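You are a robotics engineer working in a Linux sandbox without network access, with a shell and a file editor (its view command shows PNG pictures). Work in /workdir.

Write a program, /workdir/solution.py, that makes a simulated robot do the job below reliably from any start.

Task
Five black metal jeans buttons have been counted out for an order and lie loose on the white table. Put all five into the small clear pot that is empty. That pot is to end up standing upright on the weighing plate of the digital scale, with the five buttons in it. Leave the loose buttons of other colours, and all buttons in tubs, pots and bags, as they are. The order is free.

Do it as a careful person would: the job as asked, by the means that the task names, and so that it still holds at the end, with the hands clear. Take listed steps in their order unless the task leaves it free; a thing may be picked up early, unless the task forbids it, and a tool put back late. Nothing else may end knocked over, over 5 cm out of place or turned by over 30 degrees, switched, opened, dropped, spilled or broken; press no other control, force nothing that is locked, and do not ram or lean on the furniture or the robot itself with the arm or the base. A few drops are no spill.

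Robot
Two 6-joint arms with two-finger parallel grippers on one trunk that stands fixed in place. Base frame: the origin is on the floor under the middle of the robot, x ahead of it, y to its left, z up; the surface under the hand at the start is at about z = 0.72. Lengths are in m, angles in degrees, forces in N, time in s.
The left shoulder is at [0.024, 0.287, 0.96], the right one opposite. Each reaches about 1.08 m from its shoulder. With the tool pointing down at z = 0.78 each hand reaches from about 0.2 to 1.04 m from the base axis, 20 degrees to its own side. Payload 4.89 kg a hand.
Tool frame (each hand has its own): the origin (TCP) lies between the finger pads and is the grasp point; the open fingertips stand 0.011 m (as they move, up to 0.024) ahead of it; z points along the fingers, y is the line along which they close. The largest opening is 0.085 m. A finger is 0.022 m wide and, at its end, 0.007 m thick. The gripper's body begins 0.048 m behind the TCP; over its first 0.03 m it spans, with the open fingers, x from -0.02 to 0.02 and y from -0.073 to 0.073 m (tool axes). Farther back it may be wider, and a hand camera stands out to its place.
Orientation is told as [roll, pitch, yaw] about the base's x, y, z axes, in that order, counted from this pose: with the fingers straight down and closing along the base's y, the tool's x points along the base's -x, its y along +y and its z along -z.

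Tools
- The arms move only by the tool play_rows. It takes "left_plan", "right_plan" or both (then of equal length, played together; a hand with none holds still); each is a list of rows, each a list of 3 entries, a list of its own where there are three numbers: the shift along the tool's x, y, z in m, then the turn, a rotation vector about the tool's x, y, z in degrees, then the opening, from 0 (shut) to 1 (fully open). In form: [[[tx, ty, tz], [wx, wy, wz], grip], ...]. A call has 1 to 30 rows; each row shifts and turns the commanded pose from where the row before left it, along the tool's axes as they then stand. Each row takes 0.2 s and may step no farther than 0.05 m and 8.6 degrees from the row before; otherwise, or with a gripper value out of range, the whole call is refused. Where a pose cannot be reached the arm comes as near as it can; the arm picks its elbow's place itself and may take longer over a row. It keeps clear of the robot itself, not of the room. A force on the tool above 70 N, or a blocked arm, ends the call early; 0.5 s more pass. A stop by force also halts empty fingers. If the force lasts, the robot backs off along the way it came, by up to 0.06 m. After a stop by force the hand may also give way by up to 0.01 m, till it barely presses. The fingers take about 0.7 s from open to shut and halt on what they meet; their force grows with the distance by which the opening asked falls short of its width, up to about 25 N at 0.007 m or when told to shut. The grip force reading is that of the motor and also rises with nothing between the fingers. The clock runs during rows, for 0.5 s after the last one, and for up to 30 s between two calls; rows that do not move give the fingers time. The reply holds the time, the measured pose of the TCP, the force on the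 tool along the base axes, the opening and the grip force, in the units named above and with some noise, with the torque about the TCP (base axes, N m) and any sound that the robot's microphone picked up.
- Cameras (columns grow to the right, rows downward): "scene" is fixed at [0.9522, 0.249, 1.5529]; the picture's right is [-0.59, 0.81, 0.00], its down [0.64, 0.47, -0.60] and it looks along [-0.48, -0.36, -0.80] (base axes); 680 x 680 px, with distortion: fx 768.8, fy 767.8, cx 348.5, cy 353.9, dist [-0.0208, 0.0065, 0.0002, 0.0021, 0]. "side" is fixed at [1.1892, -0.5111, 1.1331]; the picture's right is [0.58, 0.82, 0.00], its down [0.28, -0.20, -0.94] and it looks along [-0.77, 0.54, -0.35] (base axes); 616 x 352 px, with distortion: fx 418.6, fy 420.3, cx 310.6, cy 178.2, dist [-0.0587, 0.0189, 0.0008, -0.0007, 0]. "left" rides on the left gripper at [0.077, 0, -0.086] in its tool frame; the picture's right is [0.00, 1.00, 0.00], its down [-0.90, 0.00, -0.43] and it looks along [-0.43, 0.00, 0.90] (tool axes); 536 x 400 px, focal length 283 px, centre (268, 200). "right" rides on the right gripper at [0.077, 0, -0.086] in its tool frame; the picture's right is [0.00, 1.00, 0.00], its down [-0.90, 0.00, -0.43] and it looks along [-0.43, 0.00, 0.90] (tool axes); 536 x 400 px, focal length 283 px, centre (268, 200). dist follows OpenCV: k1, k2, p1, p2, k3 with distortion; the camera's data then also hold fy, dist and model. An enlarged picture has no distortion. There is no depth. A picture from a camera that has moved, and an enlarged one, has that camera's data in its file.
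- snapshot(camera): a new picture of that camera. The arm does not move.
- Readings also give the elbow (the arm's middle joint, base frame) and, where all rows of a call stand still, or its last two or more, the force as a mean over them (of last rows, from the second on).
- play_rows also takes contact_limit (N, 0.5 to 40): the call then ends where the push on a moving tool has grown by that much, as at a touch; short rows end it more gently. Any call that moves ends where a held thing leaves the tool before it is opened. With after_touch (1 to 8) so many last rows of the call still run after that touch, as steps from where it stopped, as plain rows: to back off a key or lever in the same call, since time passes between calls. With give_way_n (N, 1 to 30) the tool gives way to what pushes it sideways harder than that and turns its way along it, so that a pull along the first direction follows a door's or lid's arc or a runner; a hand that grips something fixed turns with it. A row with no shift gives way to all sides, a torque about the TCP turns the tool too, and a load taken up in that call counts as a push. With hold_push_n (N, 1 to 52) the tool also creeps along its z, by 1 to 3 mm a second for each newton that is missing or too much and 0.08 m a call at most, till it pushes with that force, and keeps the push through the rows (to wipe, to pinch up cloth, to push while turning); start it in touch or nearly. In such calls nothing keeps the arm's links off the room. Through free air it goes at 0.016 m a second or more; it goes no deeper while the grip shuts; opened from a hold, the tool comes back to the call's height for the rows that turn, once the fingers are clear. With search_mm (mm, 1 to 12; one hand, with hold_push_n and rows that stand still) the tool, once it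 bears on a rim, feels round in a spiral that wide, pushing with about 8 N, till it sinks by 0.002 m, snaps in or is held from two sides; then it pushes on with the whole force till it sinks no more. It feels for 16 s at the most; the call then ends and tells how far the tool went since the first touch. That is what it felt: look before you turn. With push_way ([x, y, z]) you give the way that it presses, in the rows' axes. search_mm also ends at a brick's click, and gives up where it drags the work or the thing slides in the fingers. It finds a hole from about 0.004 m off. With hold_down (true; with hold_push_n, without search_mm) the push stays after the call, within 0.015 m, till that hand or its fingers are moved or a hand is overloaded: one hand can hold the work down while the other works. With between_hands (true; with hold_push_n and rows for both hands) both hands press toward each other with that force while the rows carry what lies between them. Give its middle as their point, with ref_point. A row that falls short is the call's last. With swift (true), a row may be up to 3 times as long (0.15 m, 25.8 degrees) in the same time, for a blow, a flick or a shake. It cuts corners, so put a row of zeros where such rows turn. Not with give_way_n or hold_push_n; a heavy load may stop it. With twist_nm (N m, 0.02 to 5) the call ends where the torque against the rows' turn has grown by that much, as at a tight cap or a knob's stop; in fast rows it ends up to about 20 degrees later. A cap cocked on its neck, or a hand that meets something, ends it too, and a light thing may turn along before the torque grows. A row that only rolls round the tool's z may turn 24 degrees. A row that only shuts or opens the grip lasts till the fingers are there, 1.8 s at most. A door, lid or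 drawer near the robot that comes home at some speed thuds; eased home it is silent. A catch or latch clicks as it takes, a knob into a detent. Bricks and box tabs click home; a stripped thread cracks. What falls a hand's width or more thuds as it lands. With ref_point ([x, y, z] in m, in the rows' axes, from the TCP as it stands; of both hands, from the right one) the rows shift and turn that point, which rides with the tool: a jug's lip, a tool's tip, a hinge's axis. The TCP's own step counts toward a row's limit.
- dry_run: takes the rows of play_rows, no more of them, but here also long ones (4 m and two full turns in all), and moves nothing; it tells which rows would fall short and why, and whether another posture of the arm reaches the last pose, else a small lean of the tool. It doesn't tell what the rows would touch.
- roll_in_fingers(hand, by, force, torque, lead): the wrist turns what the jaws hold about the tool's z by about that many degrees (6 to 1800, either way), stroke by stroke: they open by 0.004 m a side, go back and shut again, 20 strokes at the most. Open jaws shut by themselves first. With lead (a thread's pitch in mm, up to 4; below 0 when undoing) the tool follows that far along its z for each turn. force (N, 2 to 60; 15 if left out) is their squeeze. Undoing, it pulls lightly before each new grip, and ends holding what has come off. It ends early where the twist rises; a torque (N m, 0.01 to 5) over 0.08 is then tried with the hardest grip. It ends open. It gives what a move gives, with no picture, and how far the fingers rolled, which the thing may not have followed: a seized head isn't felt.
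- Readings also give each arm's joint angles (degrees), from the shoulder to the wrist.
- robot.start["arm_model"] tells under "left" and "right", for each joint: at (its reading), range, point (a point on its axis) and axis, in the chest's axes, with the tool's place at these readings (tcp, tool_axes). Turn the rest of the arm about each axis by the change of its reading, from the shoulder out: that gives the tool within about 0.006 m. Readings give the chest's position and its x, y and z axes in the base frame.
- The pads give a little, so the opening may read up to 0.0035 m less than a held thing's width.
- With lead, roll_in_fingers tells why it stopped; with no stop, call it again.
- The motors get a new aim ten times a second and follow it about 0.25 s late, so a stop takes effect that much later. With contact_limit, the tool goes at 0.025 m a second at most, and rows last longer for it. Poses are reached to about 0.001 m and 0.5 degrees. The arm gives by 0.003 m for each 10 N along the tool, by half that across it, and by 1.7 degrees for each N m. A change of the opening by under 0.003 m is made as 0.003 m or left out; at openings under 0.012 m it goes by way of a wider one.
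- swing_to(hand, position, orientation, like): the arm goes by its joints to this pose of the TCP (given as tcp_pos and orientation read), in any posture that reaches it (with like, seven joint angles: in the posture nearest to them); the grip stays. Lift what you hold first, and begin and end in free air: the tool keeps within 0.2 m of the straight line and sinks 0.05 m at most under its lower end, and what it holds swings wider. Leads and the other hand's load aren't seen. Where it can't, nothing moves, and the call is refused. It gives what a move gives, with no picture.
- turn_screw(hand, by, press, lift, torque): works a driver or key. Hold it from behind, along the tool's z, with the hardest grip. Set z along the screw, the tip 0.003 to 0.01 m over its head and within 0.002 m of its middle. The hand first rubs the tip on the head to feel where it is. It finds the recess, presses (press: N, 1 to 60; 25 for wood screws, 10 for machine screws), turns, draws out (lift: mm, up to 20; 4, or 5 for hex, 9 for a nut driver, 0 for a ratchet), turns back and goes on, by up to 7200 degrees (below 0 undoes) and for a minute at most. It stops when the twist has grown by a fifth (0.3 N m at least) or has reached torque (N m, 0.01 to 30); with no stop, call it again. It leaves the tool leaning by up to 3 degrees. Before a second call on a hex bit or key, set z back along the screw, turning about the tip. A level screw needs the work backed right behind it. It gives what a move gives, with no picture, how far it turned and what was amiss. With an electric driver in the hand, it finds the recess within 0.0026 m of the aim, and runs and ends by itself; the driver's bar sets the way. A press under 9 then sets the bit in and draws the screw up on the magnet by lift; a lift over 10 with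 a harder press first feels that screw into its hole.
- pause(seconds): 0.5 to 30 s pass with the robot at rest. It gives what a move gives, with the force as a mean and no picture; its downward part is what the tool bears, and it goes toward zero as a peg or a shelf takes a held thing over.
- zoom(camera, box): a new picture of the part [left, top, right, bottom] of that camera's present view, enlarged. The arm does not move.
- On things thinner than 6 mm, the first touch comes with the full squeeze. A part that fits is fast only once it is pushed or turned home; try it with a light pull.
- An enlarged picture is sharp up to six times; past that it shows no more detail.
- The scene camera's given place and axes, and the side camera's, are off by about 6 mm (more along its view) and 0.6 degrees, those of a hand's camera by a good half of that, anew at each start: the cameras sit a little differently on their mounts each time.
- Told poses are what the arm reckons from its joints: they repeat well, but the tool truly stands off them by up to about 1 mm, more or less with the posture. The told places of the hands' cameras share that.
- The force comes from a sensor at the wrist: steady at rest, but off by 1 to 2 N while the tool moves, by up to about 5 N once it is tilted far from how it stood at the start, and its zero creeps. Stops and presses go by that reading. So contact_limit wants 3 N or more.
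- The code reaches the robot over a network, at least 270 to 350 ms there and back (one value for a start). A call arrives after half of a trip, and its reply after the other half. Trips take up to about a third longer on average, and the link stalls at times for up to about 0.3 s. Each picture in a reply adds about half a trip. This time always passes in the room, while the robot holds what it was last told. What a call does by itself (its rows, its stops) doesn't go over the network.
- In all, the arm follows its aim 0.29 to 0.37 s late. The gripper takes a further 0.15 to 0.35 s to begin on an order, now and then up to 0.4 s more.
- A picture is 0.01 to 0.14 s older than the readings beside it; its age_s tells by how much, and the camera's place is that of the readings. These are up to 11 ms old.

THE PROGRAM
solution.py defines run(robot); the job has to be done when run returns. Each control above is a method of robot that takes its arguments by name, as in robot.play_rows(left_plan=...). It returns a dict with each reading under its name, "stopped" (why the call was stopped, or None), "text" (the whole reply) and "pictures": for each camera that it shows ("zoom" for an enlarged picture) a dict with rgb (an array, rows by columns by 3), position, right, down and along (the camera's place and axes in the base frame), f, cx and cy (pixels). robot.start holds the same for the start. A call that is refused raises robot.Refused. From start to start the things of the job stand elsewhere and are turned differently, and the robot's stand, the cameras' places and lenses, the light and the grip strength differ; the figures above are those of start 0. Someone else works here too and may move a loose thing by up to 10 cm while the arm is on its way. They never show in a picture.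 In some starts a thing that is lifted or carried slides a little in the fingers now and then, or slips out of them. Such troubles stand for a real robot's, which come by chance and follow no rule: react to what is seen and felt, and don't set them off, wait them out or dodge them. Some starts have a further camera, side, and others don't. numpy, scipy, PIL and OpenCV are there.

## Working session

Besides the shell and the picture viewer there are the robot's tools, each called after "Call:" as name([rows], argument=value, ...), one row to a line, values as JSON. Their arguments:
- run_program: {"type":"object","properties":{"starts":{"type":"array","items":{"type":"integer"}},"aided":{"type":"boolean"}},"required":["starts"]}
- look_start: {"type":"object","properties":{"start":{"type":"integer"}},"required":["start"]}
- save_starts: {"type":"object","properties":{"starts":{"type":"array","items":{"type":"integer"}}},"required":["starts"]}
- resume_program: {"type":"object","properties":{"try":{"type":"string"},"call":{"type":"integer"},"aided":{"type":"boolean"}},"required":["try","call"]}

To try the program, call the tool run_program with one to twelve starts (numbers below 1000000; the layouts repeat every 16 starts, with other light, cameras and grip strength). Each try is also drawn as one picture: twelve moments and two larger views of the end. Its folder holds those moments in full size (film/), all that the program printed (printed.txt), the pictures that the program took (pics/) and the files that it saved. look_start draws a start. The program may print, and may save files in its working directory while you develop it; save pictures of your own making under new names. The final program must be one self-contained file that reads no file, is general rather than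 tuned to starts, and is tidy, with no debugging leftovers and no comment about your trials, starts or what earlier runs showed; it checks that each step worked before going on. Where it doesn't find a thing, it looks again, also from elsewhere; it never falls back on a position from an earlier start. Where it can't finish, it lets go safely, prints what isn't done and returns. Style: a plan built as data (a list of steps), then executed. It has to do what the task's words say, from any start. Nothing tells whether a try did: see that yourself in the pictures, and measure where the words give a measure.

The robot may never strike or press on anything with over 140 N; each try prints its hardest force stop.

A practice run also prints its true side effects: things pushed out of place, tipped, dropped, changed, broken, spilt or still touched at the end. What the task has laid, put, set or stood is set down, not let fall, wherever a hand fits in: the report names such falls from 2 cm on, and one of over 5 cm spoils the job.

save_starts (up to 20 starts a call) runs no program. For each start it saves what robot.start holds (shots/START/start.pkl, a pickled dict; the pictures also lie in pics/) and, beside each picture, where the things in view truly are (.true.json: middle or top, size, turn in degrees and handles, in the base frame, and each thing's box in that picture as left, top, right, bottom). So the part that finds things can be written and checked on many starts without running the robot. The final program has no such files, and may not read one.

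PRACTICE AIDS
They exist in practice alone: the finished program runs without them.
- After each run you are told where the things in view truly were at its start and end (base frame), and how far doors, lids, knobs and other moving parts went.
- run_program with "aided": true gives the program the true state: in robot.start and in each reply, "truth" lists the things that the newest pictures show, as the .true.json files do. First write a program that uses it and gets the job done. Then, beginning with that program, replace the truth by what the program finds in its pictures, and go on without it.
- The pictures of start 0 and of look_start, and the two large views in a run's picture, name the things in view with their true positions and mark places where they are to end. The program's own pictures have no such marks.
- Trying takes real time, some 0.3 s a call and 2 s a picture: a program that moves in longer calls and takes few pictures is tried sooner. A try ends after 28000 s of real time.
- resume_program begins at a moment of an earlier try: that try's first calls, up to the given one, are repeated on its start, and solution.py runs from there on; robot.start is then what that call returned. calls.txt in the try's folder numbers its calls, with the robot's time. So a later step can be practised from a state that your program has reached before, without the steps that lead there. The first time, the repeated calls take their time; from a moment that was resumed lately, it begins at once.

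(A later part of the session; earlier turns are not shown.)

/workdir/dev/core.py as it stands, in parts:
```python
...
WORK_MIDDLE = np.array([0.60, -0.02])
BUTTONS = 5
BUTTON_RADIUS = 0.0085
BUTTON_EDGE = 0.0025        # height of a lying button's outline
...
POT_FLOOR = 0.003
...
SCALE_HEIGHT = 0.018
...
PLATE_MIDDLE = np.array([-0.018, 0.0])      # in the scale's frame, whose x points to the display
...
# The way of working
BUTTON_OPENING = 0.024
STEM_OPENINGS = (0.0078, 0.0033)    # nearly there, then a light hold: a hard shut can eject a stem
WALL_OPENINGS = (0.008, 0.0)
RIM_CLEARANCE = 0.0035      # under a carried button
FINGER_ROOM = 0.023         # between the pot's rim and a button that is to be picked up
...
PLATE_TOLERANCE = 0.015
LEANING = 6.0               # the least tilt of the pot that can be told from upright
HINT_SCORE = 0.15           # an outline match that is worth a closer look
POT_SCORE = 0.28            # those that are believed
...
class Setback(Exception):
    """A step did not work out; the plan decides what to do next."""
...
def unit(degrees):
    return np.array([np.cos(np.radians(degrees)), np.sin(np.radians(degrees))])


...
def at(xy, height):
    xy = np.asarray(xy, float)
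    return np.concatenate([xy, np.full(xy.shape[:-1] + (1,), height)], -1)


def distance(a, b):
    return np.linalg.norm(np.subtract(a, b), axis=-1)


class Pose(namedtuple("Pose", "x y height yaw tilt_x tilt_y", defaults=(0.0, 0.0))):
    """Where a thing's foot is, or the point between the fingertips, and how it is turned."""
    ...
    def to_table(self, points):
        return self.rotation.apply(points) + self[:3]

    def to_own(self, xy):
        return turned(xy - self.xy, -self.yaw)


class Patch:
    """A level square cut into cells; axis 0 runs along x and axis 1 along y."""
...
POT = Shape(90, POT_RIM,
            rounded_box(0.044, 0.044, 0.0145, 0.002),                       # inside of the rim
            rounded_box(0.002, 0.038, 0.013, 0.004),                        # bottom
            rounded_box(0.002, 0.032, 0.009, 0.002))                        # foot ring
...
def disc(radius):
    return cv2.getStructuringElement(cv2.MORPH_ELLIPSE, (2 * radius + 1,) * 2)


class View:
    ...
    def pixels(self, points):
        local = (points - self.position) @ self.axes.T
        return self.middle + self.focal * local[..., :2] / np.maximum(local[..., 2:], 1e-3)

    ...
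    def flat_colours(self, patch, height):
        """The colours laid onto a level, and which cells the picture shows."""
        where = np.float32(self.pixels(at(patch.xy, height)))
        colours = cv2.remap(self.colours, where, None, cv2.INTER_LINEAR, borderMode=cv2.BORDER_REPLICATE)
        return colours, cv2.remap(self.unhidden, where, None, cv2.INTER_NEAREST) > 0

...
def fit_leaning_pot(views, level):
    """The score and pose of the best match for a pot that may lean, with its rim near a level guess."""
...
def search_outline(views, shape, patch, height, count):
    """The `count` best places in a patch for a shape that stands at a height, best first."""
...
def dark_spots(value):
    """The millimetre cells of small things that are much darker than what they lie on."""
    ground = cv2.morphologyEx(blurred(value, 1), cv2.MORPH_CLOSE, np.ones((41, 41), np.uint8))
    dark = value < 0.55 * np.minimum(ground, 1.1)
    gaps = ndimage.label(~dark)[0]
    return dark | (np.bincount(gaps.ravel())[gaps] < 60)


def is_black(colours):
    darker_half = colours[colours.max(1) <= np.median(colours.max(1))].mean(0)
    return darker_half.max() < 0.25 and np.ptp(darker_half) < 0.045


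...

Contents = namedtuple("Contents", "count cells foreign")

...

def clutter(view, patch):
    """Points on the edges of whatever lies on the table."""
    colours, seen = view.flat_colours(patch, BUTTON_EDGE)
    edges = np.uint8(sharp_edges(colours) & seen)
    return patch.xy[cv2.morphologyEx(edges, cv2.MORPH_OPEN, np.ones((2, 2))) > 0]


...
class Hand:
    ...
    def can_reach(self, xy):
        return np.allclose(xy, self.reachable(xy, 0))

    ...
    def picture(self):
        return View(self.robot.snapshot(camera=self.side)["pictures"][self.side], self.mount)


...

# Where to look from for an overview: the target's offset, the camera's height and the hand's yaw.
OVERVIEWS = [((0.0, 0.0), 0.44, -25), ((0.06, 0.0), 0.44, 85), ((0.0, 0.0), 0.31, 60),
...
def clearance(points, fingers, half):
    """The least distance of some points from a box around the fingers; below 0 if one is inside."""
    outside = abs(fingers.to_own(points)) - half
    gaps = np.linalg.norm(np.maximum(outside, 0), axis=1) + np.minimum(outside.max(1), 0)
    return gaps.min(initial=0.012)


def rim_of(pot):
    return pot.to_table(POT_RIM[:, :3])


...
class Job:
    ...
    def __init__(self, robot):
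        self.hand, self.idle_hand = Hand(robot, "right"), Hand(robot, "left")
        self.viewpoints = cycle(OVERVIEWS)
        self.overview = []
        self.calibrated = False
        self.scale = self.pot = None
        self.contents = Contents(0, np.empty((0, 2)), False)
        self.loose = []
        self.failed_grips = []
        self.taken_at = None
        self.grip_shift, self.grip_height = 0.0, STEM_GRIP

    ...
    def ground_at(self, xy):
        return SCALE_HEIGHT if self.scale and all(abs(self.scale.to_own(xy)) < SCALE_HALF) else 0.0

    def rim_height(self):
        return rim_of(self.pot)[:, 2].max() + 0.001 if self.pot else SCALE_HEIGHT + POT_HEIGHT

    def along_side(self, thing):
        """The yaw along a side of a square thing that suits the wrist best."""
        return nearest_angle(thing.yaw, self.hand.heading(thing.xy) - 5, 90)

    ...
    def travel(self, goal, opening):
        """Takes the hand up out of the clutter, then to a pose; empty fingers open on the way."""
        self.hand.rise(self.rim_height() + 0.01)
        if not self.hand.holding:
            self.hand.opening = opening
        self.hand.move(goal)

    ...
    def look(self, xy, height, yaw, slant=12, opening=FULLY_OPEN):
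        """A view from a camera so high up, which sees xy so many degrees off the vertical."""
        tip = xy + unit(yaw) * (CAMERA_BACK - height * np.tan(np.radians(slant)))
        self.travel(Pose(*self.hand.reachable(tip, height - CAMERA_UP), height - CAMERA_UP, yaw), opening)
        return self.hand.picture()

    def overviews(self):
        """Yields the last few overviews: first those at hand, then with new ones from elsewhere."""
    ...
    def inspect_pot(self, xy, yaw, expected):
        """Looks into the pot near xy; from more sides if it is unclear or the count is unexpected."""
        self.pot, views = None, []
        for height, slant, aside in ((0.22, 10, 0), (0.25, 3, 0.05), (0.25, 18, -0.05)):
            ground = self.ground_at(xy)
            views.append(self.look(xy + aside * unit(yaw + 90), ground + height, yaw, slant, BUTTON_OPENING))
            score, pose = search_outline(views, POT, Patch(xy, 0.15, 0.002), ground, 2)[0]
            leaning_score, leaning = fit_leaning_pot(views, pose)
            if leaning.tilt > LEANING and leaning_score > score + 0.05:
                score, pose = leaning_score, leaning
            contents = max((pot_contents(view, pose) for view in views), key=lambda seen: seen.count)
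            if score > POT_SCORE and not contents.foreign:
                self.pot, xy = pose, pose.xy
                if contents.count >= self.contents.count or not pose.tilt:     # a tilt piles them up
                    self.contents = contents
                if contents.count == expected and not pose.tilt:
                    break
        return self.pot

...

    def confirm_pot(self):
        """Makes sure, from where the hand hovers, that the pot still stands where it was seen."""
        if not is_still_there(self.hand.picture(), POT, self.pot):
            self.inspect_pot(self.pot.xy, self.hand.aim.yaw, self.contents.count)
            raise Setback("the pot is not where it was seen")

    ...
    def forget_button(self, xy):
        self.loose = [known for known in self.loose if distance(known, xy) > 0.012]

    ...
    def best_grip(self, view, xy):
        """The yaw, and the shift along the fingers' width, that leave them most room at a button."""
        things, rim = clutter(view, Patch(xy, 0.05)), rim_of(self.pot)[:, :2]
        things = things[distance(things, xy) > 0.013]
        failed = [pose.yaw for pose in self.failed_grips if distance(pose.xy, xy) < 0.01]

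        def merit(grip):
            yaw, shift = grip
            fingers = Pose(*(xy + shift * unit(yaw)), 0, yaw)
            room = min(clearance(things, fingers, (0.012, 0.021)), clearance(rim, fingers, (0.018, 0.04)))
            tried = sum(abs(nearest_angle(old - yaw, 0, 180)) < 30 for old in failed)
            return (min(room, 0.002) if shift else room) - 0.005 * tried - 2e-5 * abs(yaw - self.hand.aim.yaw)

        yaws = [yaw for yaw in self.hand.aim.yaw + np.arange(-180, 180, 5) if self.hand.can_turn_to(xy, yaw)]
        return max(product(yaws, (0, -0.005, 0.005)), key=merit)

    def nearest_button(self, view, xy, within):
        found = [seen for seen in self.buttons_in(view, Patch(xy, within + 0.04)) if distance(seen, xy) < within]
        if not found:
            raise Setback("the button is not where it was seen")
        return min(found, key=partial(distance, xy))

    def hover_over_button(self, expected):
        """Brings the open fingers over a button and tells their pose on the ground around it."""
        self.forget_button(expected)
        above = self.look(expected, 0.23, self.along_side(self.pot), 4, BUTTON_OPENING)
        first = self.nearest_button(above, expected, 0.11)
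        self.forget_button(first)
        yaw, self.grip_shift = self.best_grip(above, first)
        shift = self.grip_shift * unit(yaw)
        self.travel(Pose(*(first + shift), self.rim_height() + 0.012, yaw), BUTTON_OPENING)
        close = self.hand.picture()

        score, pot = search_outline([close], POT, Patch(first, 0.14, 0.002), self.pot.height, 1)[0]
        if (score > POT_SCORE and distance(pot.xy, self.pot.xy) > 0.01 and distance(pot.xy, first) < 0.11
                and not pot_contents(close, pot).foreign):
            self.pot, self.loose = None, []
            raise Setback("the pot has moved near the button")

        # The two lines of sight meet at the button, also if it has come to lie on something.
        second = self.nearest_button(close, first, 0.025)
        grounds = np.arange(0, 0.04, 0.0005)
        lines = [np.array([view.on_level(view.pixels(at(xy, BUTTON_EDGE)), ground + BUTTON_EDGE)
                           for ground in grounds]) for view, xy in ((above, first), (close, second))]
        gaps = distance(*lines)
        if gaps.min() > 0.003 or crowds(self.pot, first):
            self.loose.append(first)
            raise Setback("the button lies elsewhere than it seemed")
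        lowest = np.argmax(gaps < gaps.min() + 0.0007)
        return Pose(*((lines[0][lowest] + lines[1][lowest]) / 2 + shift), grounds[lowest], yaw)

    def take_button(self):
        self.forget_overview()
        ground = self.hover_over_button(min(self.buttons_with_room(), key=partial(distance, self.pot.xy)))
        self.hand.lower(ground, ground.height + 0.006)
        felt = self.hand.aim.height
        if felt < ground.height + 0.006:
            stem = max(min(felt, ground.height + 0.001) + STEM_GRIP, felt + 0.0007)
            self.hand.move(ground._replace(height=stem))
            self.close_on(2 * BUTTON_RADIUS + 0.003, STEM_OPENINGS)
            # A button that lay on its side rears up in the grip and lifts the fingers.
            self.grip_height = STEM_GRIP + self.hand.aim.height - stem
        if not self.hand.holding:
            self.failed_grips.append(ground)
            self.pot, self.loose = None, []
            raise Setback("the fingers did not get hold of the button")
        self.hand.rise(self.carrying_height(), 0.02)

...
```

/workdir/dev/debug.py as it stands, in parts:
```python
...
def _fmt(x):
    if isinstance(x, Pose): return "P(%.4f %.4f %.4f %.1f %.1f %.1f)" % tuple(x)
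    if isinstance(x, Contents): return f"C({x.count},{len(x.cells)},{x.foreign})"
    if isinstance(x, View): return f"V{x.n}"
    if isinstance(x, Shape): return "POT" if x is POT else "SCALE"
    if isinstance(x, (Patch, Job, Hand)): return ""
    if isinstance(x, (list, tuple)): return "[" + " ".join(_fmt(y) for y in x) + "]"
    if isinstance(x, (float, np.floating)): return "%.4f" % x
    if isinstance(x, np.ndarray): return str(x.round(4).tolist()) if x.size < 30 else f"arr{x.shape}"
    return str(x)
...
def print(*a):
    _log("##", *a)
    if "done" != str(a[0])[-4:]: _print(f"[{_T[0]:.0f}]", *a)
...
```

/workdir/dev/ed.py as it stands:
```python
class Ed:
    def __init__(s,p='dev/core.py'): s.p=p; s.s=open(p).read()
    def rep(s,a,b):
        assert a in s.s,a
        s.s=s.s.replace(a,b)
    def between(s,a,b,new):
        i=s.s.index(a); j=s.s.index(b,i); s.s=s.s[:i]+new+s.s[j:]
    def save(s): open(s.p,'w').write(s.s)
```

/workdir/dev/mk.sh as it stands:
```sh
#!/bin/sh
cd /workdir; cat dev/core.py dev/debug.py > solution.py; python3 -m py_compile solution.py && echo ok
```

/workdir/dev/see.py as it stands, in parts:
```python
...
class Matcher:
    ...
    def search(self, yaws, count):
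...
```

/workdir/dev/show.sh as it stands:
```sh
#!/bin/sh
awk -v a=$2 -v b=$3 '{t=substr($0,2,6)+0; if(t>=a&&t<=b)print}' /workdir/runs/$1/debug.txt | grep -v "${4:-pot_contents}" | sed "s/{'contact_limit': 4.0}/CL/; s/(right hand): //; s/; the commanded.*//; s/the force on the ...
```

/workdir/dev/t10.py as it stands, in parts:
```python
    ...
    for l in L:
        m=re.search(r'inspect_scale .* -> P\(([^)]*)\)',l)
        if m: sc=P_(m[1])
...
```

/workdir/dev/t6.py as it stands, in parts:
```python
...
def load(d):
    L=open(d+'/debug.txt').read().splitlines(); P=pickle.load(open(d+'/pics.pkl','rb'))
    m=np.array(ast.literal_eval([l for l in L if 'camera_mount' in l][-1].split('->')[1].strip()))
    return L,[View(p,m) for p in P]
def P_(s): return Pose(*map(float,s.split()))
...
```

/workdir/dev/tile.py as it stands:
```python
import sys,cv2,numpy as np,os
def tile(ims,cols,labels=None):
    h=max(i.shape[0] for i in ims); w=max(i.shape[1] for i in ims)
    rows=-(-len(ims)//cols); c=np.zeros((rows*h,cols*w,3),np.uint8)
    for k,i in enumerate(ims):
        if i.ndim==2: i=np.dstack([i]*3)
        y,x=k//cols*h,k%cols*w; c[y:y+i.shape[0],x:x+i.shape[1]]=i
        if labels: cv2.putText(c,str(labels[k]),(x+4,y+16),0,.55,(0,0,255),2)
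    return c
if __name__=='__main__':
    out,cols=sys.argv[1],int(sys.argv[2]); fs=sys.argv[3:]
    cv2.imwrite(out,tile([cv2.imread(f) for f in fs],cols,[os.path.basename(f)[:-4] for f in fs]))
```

```bash
cd /workdir && dev/show.sh 018_start64 79 99 "lower \[\|  play" | cut -c1-170 | head -24; echo; dev/show.sh 018_start58 195 253 "lower \[\|  play\|buttons_in" | cut -c1-170 | head -70
```

```text
[  79.8] picture 12
[  79.8] search_outline [[V12] POT  0.0000 2]  -> [[0.8087 P(0.5746 -0.1275 0.0000 3.4)] [-0.0170 P(0.5916 -0.2393 0.0000 0.5)]]
[  79.8] fit_free [V12] [0.8193 P(0.5736 -0.1272 0.0001 3.7 1.0 1.9)]
[  79.8] pot_contents [V12 P(0.5746 -0.1275 0.0000 3.4)]  -> C(2,429,False)
[  79.8] inspect_pot [ [0.575, -0.1276] 3.1646 2]  -> P(0.5746 -0.1275 0.0000 3.4)
[  79.8] ## put button 2 into the pot: done
[  83.3] picture 13
[  83.3] buttons_in [ V13 ]  -> [[0.4242, -0.167] [0.4528, -0.0356] [0.5467, 0.1029]]
[  83.3] best_grip [ V13 [0.4528, -0.0356]]  -> [3.2722 0]
[  85.3] picture 14
[  85.3] search_outline [[V14] POT  0.0000 1]  -> [[0.2944 P(0.4510 0.0508 0.0000 -0.8)]]
[  85.3] pot_contents [V14 P(0.4510 0.0508 0.0000 -0.8)]  -> C(0,0,False)
[  85.3] hover_over_button [ [0.4519, -0.0351]]  RAISED Setback('the pot has moved near the button')
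[  85.3] ## pick up button 3: the pot has moved near the button
[  89.5] picture 15
[  89.5] search_outline [[V15] POT  0 5]  -> [[0.7040 P(0.7572 0.1761 0.0000 84.1)] [0.6144 P(0.5735 -0.1269 0.0000 4.4)] [0.3887 P(0.9820 -0.2168 0.0000 0.3)] [0.3598 P(
[  89.5] pot_contents [V15 P(0.7572 0.1761 0.0000 84.1)]  -> C(0,0,True)
[  89.5] pot_contents [V15 P(0.5735 -0.1269 0.0000 4.4)]  -> C(2,374,False)
[  89.5] pot_contents [V15 P(0.9820 -0.2168 0.0000 0.3)]  -> C(0,0,False)
[  89.5] pot_contents [V15 P(0.8789 0.1654 0.0000 8.0)]  -> C(0,0,True)
[  89.5] pot_contents [V15 P(0.9833 0.1906 0.0000 -0.3)]  -> C(0,0,False)
[  89.5] search_outline [[V15] POT  0.0180 5]  -> [[0.6628 P(0.7477 0.1685 0.0180 83.7)] [0.5146 P(0.5694 -0.1216 0.0180 1.8)] [0.4029 P(0.9621 -0.2064 0.0180 0.1)] [0.39
[  89.5] pot_contents [V15 P(0.7477 0.1685 0.0180 83.7)]  -> C(0,0,True)
[  89.5] pot_contents [V15 P(0.5694 -0.1216 0.0180 1.8)]  -> C(2,346,False)

[ 199.4] picture 28
[ 199.4] search_outline [[V28] POT  0.0180 2]  -> [[0.3914 P(0.8481 0.0008 0.0180 85.3)] [0.1403 P(0.9029 0.0003 0.0180 -0.7)]]
[ 199.4] fit_free [V28] [0.4425 P(0.8514 0.0007 0.0169 85.1 -0.2 -6.1)]
[ 199.4] pot_contents [V28 P(0.8514 0.0007 0.0169 85.1 -0.2 -6.1)]  -> C(5,1100,False)
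[ 202.8] picture 29
[ 202.8] search_outline [[V28 V29] POT  0.0180 2]  -> [[0.4149 P(0.9134 0.1539 0.0180 9.7)] [0.3642 P(0.8484 0.0008 0.0180 85.4)]]
[ 202.8] fit_free [V28 V29] [0.5929 P(0.9220 0.1655 0.0033 10.5 3.5 0.6)]
[ 202.8] pot_contents [V28 P(0.9134 0.1539 0.0180 9.7)]  -> C(0,0,False)
[ 202.8] pot_contents [V29 P(0.9134 0.1539 0.0180 9.7)]  -> C(0,0,True)
[ 206.2] picture 30
[ 206.2] search_outline [[V28 V29 V30] POT  0.0000 2]  -> [[0.5593 P(0.9242 0.1650 0.0000 8.7)] [0.3676 P(0.8031 0.1752 0.0000 82.6)]]
[ 206.2] fit_free [V28 V29 V30] [0.5703 P(0.9219 0.1648 0.0041 10.8 3.0 0.3)]
[ 206.2] pot_contents [V28 P(0.9242 0.1650 0.0000 8.7)]  -> C(0,0,False)
[ 206.2] pot_contents [V29 P(0.9242 0.1650 0.0000 8.7)]  -> C(0,0,True)
[ 206.2] pot_contents [V30 P(0.9242 0.1650 0.0000 8.7)]  -> C(0,0,True)
[ 206.2] inspect_pot [ [0.8464, 0.0013] 86.3877 5]  -> P(0.9242 0.1650 0.0000 8.7)
[ 212.2] picture 31
[ 212.2] search_outline [[V31] SCALE  0 2]  -> [[0.8375 P(0.8642 0.0001 0.0000 356.4)] [0.2721 P(0.8298 0.0019 0.0000 356.6)]]
[ 212.2] inspect_scale [ [0.8643, 0.0002]]  -> P(0.8642 0.0001 0.0000 356.4)
[ 212.2] ## stand the pot on the weighing plate: not yet
[ 215.9] picture 32
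[ 215.9] search_outline [[V32] POT  0.0000 2]  -> [[0.5678 P(0.8036 0.1760 0.0000 84.0)] [0.2245 P(1.0389 0.1064 0.0000 0.5)]]
[ 215.9] fit_free [V32] [0.5674 P(0.8037 0.1756 0.0000 84.2 -0.7 -0.1)]
[ 215.9] pot_contents [V32 P(0.8036 0.1760 0.0000 84.0)]  -> C(0,0,True)
[ 219.3] picture 33
[ 219.3] search_outline [[V32 V33] POT  0.0000 2]  -> [[0.5734 P(0.8038 0.1755 0.0000 84.6)] [0.1337 P(1.0327 0.1063 0.0000 0.8)]]
[ 219.3] fit_free [V32 V33] [0.5669 P(0.8033 0.1750 0.0006 84.4 0.9 0.6)]
[ 219.3] pot_contents [V32 P(0.8038 0.1755 0.0000 84.6)]  -> C(0,0,True)
[ 219.3] pot_contents [V33 P(0.8038 0.1755 0.0000 84.6)]  -> C(0,0,True)
[ 223.3] picture 34
[ 223.3] search_outline [[V32 V33 V34] POT  0.0000 2]  -> [[0.5675 P(0.8037 0.1755 0.0000 84.5)] [0.5056 P(0.9241 0.1670 0.0000 8.4)]]
[ 223.3] fit_free [V32 V33 V34] [0.5686 P(0.8033 0.1746 0.0015 84.3 0.5 0.3)]
[ 223.3] pot_contents [V32 P(0.8037 0.1755 0.0000 84.5)]  -> C(0,0,True)
[ 223.3] pot_contents [V33 P(0.8037 0.1755 0.0000 84.5)]  -> C(0,0,True)
[ 223.3] pot_contents [V34 P(0.8037 0.1755 0.0000 84.5)]  -> C(0,0,True)
[ 223.3] inspect_pot [ [0.9242, 0.165] 8.6710 0]  -> None
[ 223.3] ## find button 1: not yet
[ 227.9] picture 35
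[ 227.9] search_outline [[V35] POT  0 5]  -> [[0.5192 P(0.8051 0.1757 0.0000 85.4)] [0.4759 P(0.9237 0.1678 0.0000 6.2)] [0.1780 P(0.6653 0.3089 0.0000 -5.0)] [0.1107 P(0
[ 227.9] pot_contents [V35 P(0.8051 0.1757 0.0000 85.4)]  -> C(0,0,True)
[ 227.9] pot_contents [V35 P(0.9237 0.1678 0.0000 6.2)]  -> C(0,0,True)
[ 227.9] pot_contents [V35 P(0.6653 0.3089 0.0000 -5.0)]  -> C(1,149,False)
[ 227.9] pot_contents [V35 P(0.6550 0.2202 0.0000 3.5)]  -> C(4,790,False)
[ 227.9] pot_contents [V35 P(0.5609 0.1667 0.0000 1.2)]  -> C(0,0,False)
[ 227.9] search_outline [[V35] POT  0.0180 5]  -> [[0.5117 P(0.7914 0.1686 0.0180 84.4)] [0.3464 P(0.9055 0.1666 0.0180 10.3)] [0.1455 P(0.8486 0.0007 0.0180 86.1)] [0.09
[ 227.9] pot_contents [V35 P(0.7914 0.1686 0.0180 84.4)]  -> C(0,0,True)
[ 227.9] pot_contents [V35 P(0.9055 0.1666 0.0180 10.3)]  -> C(0,0,True)
[ 227.9] pot_contents [V35 P(0.8486 0.0007 0.0180 86.1)]  -> C(5,915,False)
[ 227.9] pot_contents [V35 P(0.6487 0.2087 0.0180 2.8)]  -> C(3,645,False)
[ 227.9] pot_contents [V35 P(0.5572 0.1611 0.0180 2.0)]  -> C(0,0,False)
[ 233.2] picture 36
[ 233.2] search_outline [[V35 V36] POT  0 5]  -> [[0.5130 P(0.8046 0.1755 0.0000 84.3)] [0.4815 P(0.9240 0.1656 0.0000 8.2)] [0.4263 P(0.3316 0.1901 0.0000 -1.3)] [0.3856
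[ 233.2] pot_contents [V35 P(0.8046 0.1755 0.0000 84.3)]  -> C(0,0,True)
[ 233.2] pot_contents [V36 P(0.8046 0.1755 0.0000 84.3)]  -> C(0,0,True)
[ 233.2] pot_contents [V35 P(0.9240 0.1656 0.0000 8.2)]  -> C(0,0,True)
[ 233.2] pot_contents [V36 P(0.9240 0.1656 0.0000 8.2)]  -> C(0,0,False)
[ 233.2] pot_contents [V35 P(0.3316 0.1901 0.0000 -1.3)]  -> C(0,0,False)
[ 233.2] pot_contents [V36 P(0.3316 0.1901 0.0000 -1.3)]  -> C(0,0,True)
[ 233.2] pot_contents [V35 P(0.8599 0.0066 0.0000 82.8)]  -> C(5,961,False)
[ 233.2] pot_contents [V36 P(0.8599 0.0066 0.0000 82.8)]  -> C(5,1028,False)
[ 233.2] pot_contents [V35 P(0.7440 0.3093 0.0000 87.7)]  -> C(0,0,False)
[ 233.2] pot_contents [V36 P(0.7440 0.3093 0.0000 87.7)]  -> C(0,0,False)
[ 233.2] search_outline [[V35 V36] POT  0.0180 5]  -> [[0.4644 P(0.9084 0.1567 0.0180 8.7)] [0.4468 P(0.8500 0.0016 0.0180 84.5)] [0.4330 P(0.3454 0.1783 0.0180 -0.6)] [0
[ 233.2] pot_contents [V35 P(0.9084 0.1567 0.0180 8.7)]  -> C(0,0,True)
[ 233.2] pot_contents [V36 P(0.9084 0.1567 0.0180 8.7)]  -> C(0,0,False)
[ 233.2] pot_contents [V35 P(0.8500 0.0016 0.0180 84.5)]  -> C(5,900,False)
[ 233.2] pot_contents [V36 P(0.8500 0.0016 0.0180 84.5)]  -> C(5,941,False)
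[ 233.2] pot_contents [V35 P(0.3454 0.1783 0.0180 -0.6)]  -> C(0,0,False)
[ 233.2] pot_contents [V36 P(0.3454 0.1783 0.0180 -0.6)]  -> C(0,0,True)
[ 233.2] pot_contents [V35 P(0.7956 0.1647 0.0180 85.5)]  -> C(0,0,True)
```

```bash
cd /workdir && cat > dev/ov.py <<'E'
import sys; sys.path.insert(0,'dev')
from t6 import *
from tile import tile
# args: cols, then run:idx[:pose]
ims=[];lab=[];C={}
for a in sys.argv[2:]:
    r,i,*p=a.split(':')
    if r not in C: C[r]=load('runs/'+r)[1]
    v=C[r][int(i)]; im=np.uint8(v.rgb)[...,::-1].copy()
    for q in p:
        for x in v.pixels(P_(q).to_table(POT.points[::3])).round().astype(int): cv2.circle(im,tuple(int(t) for t in x),0,(0,0,255))
    ims.append(im); lab.append(r[9:]+'/'+i)
cv2.imwrite('view/a.png',tile(ims,int(sys.argv[1]),lab))
E
python dev/ov.py 3 "018_start64:14:0.4510 0.0508 0 -0.8" 018_start58:28 018_start58:29
```

```text
(no output)
```

View /workdir/view/a.png

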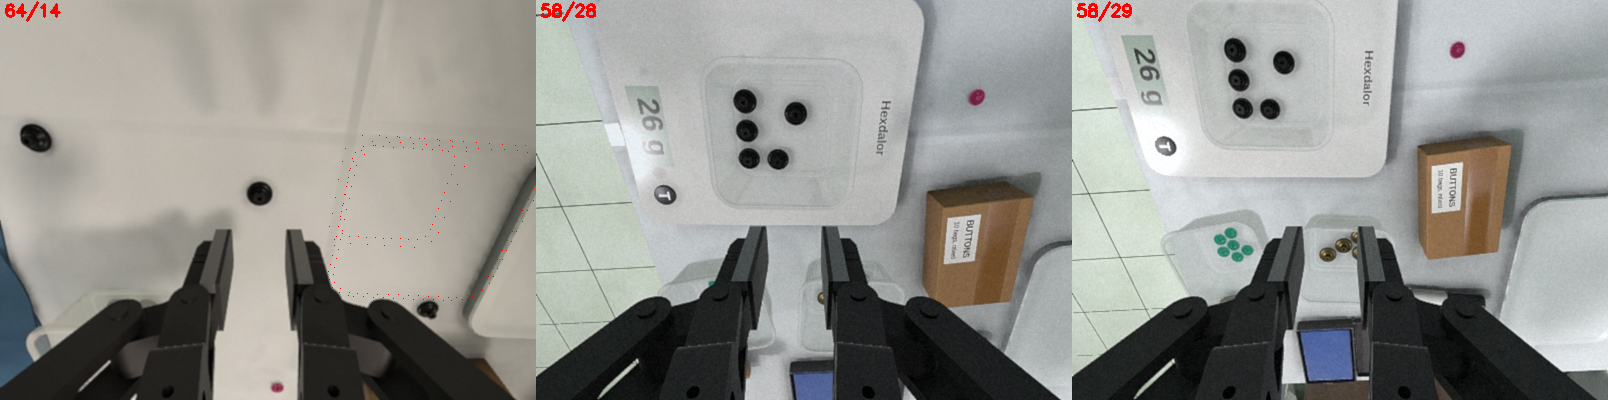

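```bash
cd /workdir && cp dev/core.py dev/core_v018.py && cat > dev/e4.py <<'E'
import sys; sys.path.insert(0,'dev')
from ed import Ed
e=Ed()
e.between('Contents = namedtuple(','def clutter(','''Contents = namedtuple("Contents", "count cells")


def look_into(view, pot):
    """The black buttons in a pot; None if the view shows other things in it, or too little of its floor."""
    floor = pot.to_table([0, 0, POT_FLOOR + BUTTON_EDGE])
    patch = Patch(floor[:2], 0.07)
    colours, seen = view.flat_colours(patch, floor[2])
    from_middle = abs(pot.to_own(patch.xy)).max(2)
    if seen[from_middle < 0.032].mean() < 0.9 or distance(view.position[:2], pot.xy) > 0.7 * view.position[2]:
        return None
    dark = dark_spots(colours.max(2)) & seen & (from_middle < 0.040)
    labels, blobs = ndimage.label(cv2.morphologyEx(np.uint8(dark), cv2.MORPH_OPEN, disc(2)))
    count, black = 0, np.zeros_like(dark)
    for blob in (labels == label for label in range(1, blobs + 1)):
        if is_black(colours[blob]):
            count += int(blob.sum() * patch.cell ** 2 / (np.pi * BUTTON_RADIUS ** 2) + 0.55)
            black |= blob
    rest = seen & (from_middle < 0.032) & (cv2.dilate(np.uint8(black), disc(2)) == 0)
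    bare = (colours.min(2) > 0.5) & (np.ptp(colours, axis=2) < 0.15)
    other = max(dark_spots(colours.min(2))[rest].sum(), rest.sum() - 3 * bare[rest].sum())
    return Contents(count, patch.xy[black]) if other <= 320 and count <= BUTTONS else None


def pot_contents(views, pot):
    """The most buttons that any of the views shows in a pot; None if it may be another pot."""
    return max(filter(None, (look_into(view, pot) for view in views)), key=lambda seen: seen.count, default=None)


''')
e.rep("Contents(0, np.empty((0, 2)), False)","Contents(0, np.empty((0, 2)))")
e.between("            score, pose = search_outline(views, POT, Patch(xy, 0.15","    def confirm_pot(",'''            score, pose = max(search_outline(views, POT, Patch(xy, 0.15, 0.002), ground, 3),
                              key=lambda fit: fit[0] - 2 * distance(fit[1].xy, xy))
            leaning_score, leaning = fit_leaning_pot(views, pose)
            if leaning.tilt > LEANING and leaning_score > score + 0.06:
                score, pose = leaning_score, leaning
            if score < POT_SCORE:
                continue
            xy = pose.xy
            if contents := pot_contents(views, pose):
                self.pot = pose
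                if contents.count >= self.contents.count or not pose.tilt:     # a tilt piles them up
                    self.contents = contents
                if contents.count == expected and not pose.tilt:
                    break
        return self.pot

    def find_pot(self):
        """Takes a closer look at one likely place after each overview, those tried least first."""
        tried = []

        def promise(hint):
            score, pose = hint
            return score - distance(pose.xy, WORK_MIDDLE) - 0.3 * sum(distance(pose.xy, xy) < 0.03 for xy in tried)

        for views in self.overviews():
            hints = [(score, pose) for ground in (0, SCALE_HEIGHT)
                     for score, pose in search_outline(views, POT, Patch(WORK_MIDDLE, 0.4, 0.002), ground, 5)
                     if score > HINT_SCORE and (self.hand.can_reach(pose.xy) or self.ground_at(pose.xy))
                     and pot_contents(views, pose)]
            if hints:
                pose = max(hints, key=promise)[1]
                tried.append(pose.xy)
                if self.inspect_pot(pose.xy, self.along_side(pose), self.contents.count):
                    return
        raise Setback("the pot is not in sight")

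''')
e.rep("LEANING = 6.0","LEANING = 7.0")
e.rep('''        self.failed_grips = []
''','''        self.glances = cycle((0, 25, -25))
        self.tried_grips, self.alarms = [], []
''')
e.rep('''        failed = [pose.yaw for pose in self.failed_grips if''','''        earlier = [pose.yaw for pose in self.tried_grips if''')
e.rep("for old in failed)","for old in earlier)")
e.rep("clearance(things, fingers, (0.012, 0.021)), clearance(rim, fingers, (0.018, 0.04)))","clearance(things, fingers, FINGERS_AT_TIPS), clearance(rim, fingers, FINGERS_AT_RIM))")
e.rep('''BUTTON_OPENING = 0.024
''','''BUTTON_OPENING = 0.024
FINGERS_AT_TIPS = (0.012, 0.021)    # half the room that the fingers take at that opening
FINGERS_AT_RIM = (0.018, 0.040)
''')
e.rep("            self.failed_grips.append(ground)\n","")
e.between("    def hover_over_button(","        # The two lines of sight",'''    def check_way_down(self, view):
        """Raises an alarm, once for each place, if the pot seems to have come under the fingers."""
        score, pot = search_outline([view], POT, Patch(self.hand.aim.xy, 0.14, 0.002), self.pot.height, 1)[0]
        is_news = distance([self.pot.xy, *self.alarms], pot.xy).min() > 0.01
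        if score > POT_SCORE and is_news and clearance(rim_of(pot)[:, :2], self.hand.aim, FINGERS_AT_RIM) < 0:
            self.alarms.append(pot.xy)
            self.pot, self.loose = None, []
            raise Setback("the pot has moved near the button")

    def hover_over_button(self, expected):
        """Brings the open fingers over a button and tells their pose on the ground around it."""
        self.forget_button(expected)
        above = self.look(expected, 0.23, self.along_side(self.pot) + next(self.glances), 4, BUTTON_OPENING)
        first = self.nearest_button(above, expected, 0.11)
        self.forget_button(first)
        yaw, self.grip_shift = self.best_grip(above, first)
        self.tried_grips.append(Pose(*first, 0, yaw))
        shift = self.grip_shift * unit(yaw)
        self.travel(Pose(*(first + shift), self.rim_height() + 0.012, yaw), BUTTON_OPENING)
        close = self.hand.picture()
        self.check_way_down(close)

''')
e.save()
s=open('dev/debug.py').read().replace(',{x.foreign})',')'); open('dev/debug.py','w').write(s)
E
python dev/e4.py; cat > dev/t16.py <<'E'
import sys; sys.path.insert(0,'dev')
from t6 import *
import inspect
src=inspect.getsource(look_into).replace('def look_into','def raw').replace("return Contents(count, patch.xy[black]) if other <= 320 and count <= BUTTONS else None","return count,int(other)"); exec(src)
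for d in sorted(sum((glob.glob(a) for a in sys.argv[1:]),[])):
    L,V=load(d); sc=[P_(m[1]) for l in L if (m:=re.search(r'inspect_scale .* -> P\(([^)]*)\)',l))][0]
    pan=sc.to_table(at(PLATE_MIDDLE,0))[:2]; out=[]
    for n,o,y in (('bronze',(-.042,.174),-6),('green',(.078,.163),8),('lid',(-.542,.219),0)):
        r=[c[1] for v in V if (c:=raw(v,Pose(*(pan+o),0,y)))]
        out.append(f"{n} {len(r)}:{min(r,default='-')}")
    T=[];miss=[]
    for a,l in zip(L,L[1:]):
        m=re.search(r'inspect_pot .* -> P\(([^)]*)\)',l)
        if m:
            i=int(re.findall(r'V(\d+)',a)[-1]); c=raw(V[i],P_(m[1]))
            if c: T.append(c[1])
            else: miss.append(i)
    first=[P_(m[1]) for l in L if (m:=re.search(r'inspect_pot .* -> P\(([^)]*)\)',l))][0]
    print(d[5:],*out,'| true max other',max(T),'unseen',miss,'overview',[raw(v,first) for v in V[:3]])
E
OMP_NUM_THREADS=1 python dev/t16.py 'runs/008_*' 'runs/015_*' 'runs/017_*' 'runs/018_*'
```

```text
008_start2 bronze 0:- green 0:- lid 0:- | true max other 0 unseen [] overview [(0, 0), (0, 0), (0, 0)]
008_start3 bronze 0:- green 0:- lid 0:- | true max other 0 unseen [] overview [(0, 0), (0, 0), (0, 0)]
008_start4 bronze 0:- green 0:- lid 0:- | true max other 0 unseen [] overview [(0, 0), (0, 0), None]
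008_start5 bronze 2:846 green 0:- lid 0:- | true max other 0 unseen [] overview [(0, 0), None, None]
008_start6 bronze 0:- green 0:- lid 0:- | true max other 0 unseen [] overview [(0, 0), (0, 0), (0, 0)]
008_start7 bronze 0:- green 0:- lid 0:- | true max other 0 unseen [] overview [(0, 0), (0, 0), (0, 0)]
008_start8 bronze 0:- green 0:- lid 0:- | true max other 0 unseen [] overview [(0, 0), (0, 0), (0, 0)]
008_start9 bronze 0:- green 0:- lid 0:- | true max other 0 unseen [] overview [(0, 0), (0, 0), (0, 0)]
015_start10 bronze 0:- green 0:- lid 0:- | true max other 0 unseen [] overview [(0, 0), (0, 0), None]
015_start11 bronze 2:608 green 0:- lid 0:- | true max other 0 unseen [] overview [(0, 0), None, None]
015_start12 bronze 0:- green 0:- lid 0:- | true max other 0 unseen [] overview [(0, 0), (0, 0), (0, 0)]
015_start13 bronze 2:668 green 0:- lid 0:- | true max other 0 unseen [] overview [(0, 0), (0, 0), (0, 0)]
015_start14 bronze 0:- green 0:- lid 0:- | true max other 0 unseen [] overview [(0, 0), (0, 0), (0, 0)]
015_start15 bronze 0:- green 0:- lid 0:- | true max other 0 unseen [] overview [(0, 0), (0, 0), (0, 0)]
015_start17 bronze 2:1031 green 0:- lid 0:- | true max other 0 unseen [] overview [(0, 0), (0, 0), (0, 0)]
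015_start19 bronze 0:- green 0:- lid 0:- | true max other 0 unseen [] overview [(0, 0), (0, 0), (0, 0)]
017_start18 bronze 1:1252 green 0:- lid 0:- | true max other 0 unseen [] overview [(0, 0), (0, 0), (0, 0)]
017_start20 bronze 0:- green 0:- lid 0:- | true max other 0 unseen [] overview [(0, 0), (0, 0), None]
017_start23 bronze 0:- green 0:- lid 0:- | true max other 4 unseen [] overview [(0, 0), (0, 0), (0, 0)]
017_start25 bronze 0:- green 0:- lid 0:- | true max other 0 unseen [] overview [(0, 0), (0, 0), (0, 0)]
017_start28 bronze 0:- green 0:- lid 0:- | true max other 0 unseen [] overview [(0, 0), (0, 0), (0, 0)]
017_start31 bronze 1:1254 green 0:- lid 0:- | true max other 5 unseen [] overview [(0, 0), (0, 0), (0, 0)]
017_start37 bronze 4:960 green 0:- lid 0:- | true max other 2 unseen [] overview [(0, 0), None, None]
017_start42 bronze 1:1227 green 0:- lid 0:- | true max other 0 unseen [] overview [(0, 0), (0, 0), None]
018_start56 bronze 0:- green 0:- lid 0:- | true max other 0 unseen [] overview [(0, 0), (0, 0), (0, 0)]
018_start57 bronze 0:- green 0:- lid 0:- | true max other 0 unseen [] overview [(0, 0), (0, 0), (0, 0)]
018_start58 bronze 4:1210 green 0:- lid 0:- | true max other 0 unseen [30] overview [(0, 0), (0, 0), None]
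018_start59 bronze 2:628 green 0:- lid 0:- | true max other 0 unseen [] overview [(0, 0), None, None]
018_start60 bronze 0:- green 0:- lid 0:- | true max other 0 unseen [] overview [(0, 0), (0, 0), (0, 0)]
018_start61 bronze 1:1025 green 0:- lid 0:- | true max other 0 unseen [] overview [(0, 0), (0, 0), (0, 0)]
018_start62 bronze 0:- green 0:- lid 0:- | true max other 0 unseen [] overview [(0, 0), (0, 0), (0, 0)]
018_start63 bronze 0:- green 0:- lid 0:- | true max other 0 unseen [] overview [(0, 0), (0, 0), (0, 0)]
018_start64 bronze 11:992 green 0:- lid 0:- | true max other 0 unseen [] overview [(0, 0), (0, 0), None]
018_start65 bronze 2:937 green 0:- lid 0:- | true max other 0 unseen [] overview [(0, 0), (0, 0), (0, 0)]
018_start66 bronze 0:- green 0:- lid 0:- | true max other 0 unseen [] overview [(0, 0), (0, 0), (0, 0)]
018_start67 bronze 0:- green 0:- lid 0:- | true max other 0 unseen [] overview [(0, 0), (0, 0), (0, 0)]
```

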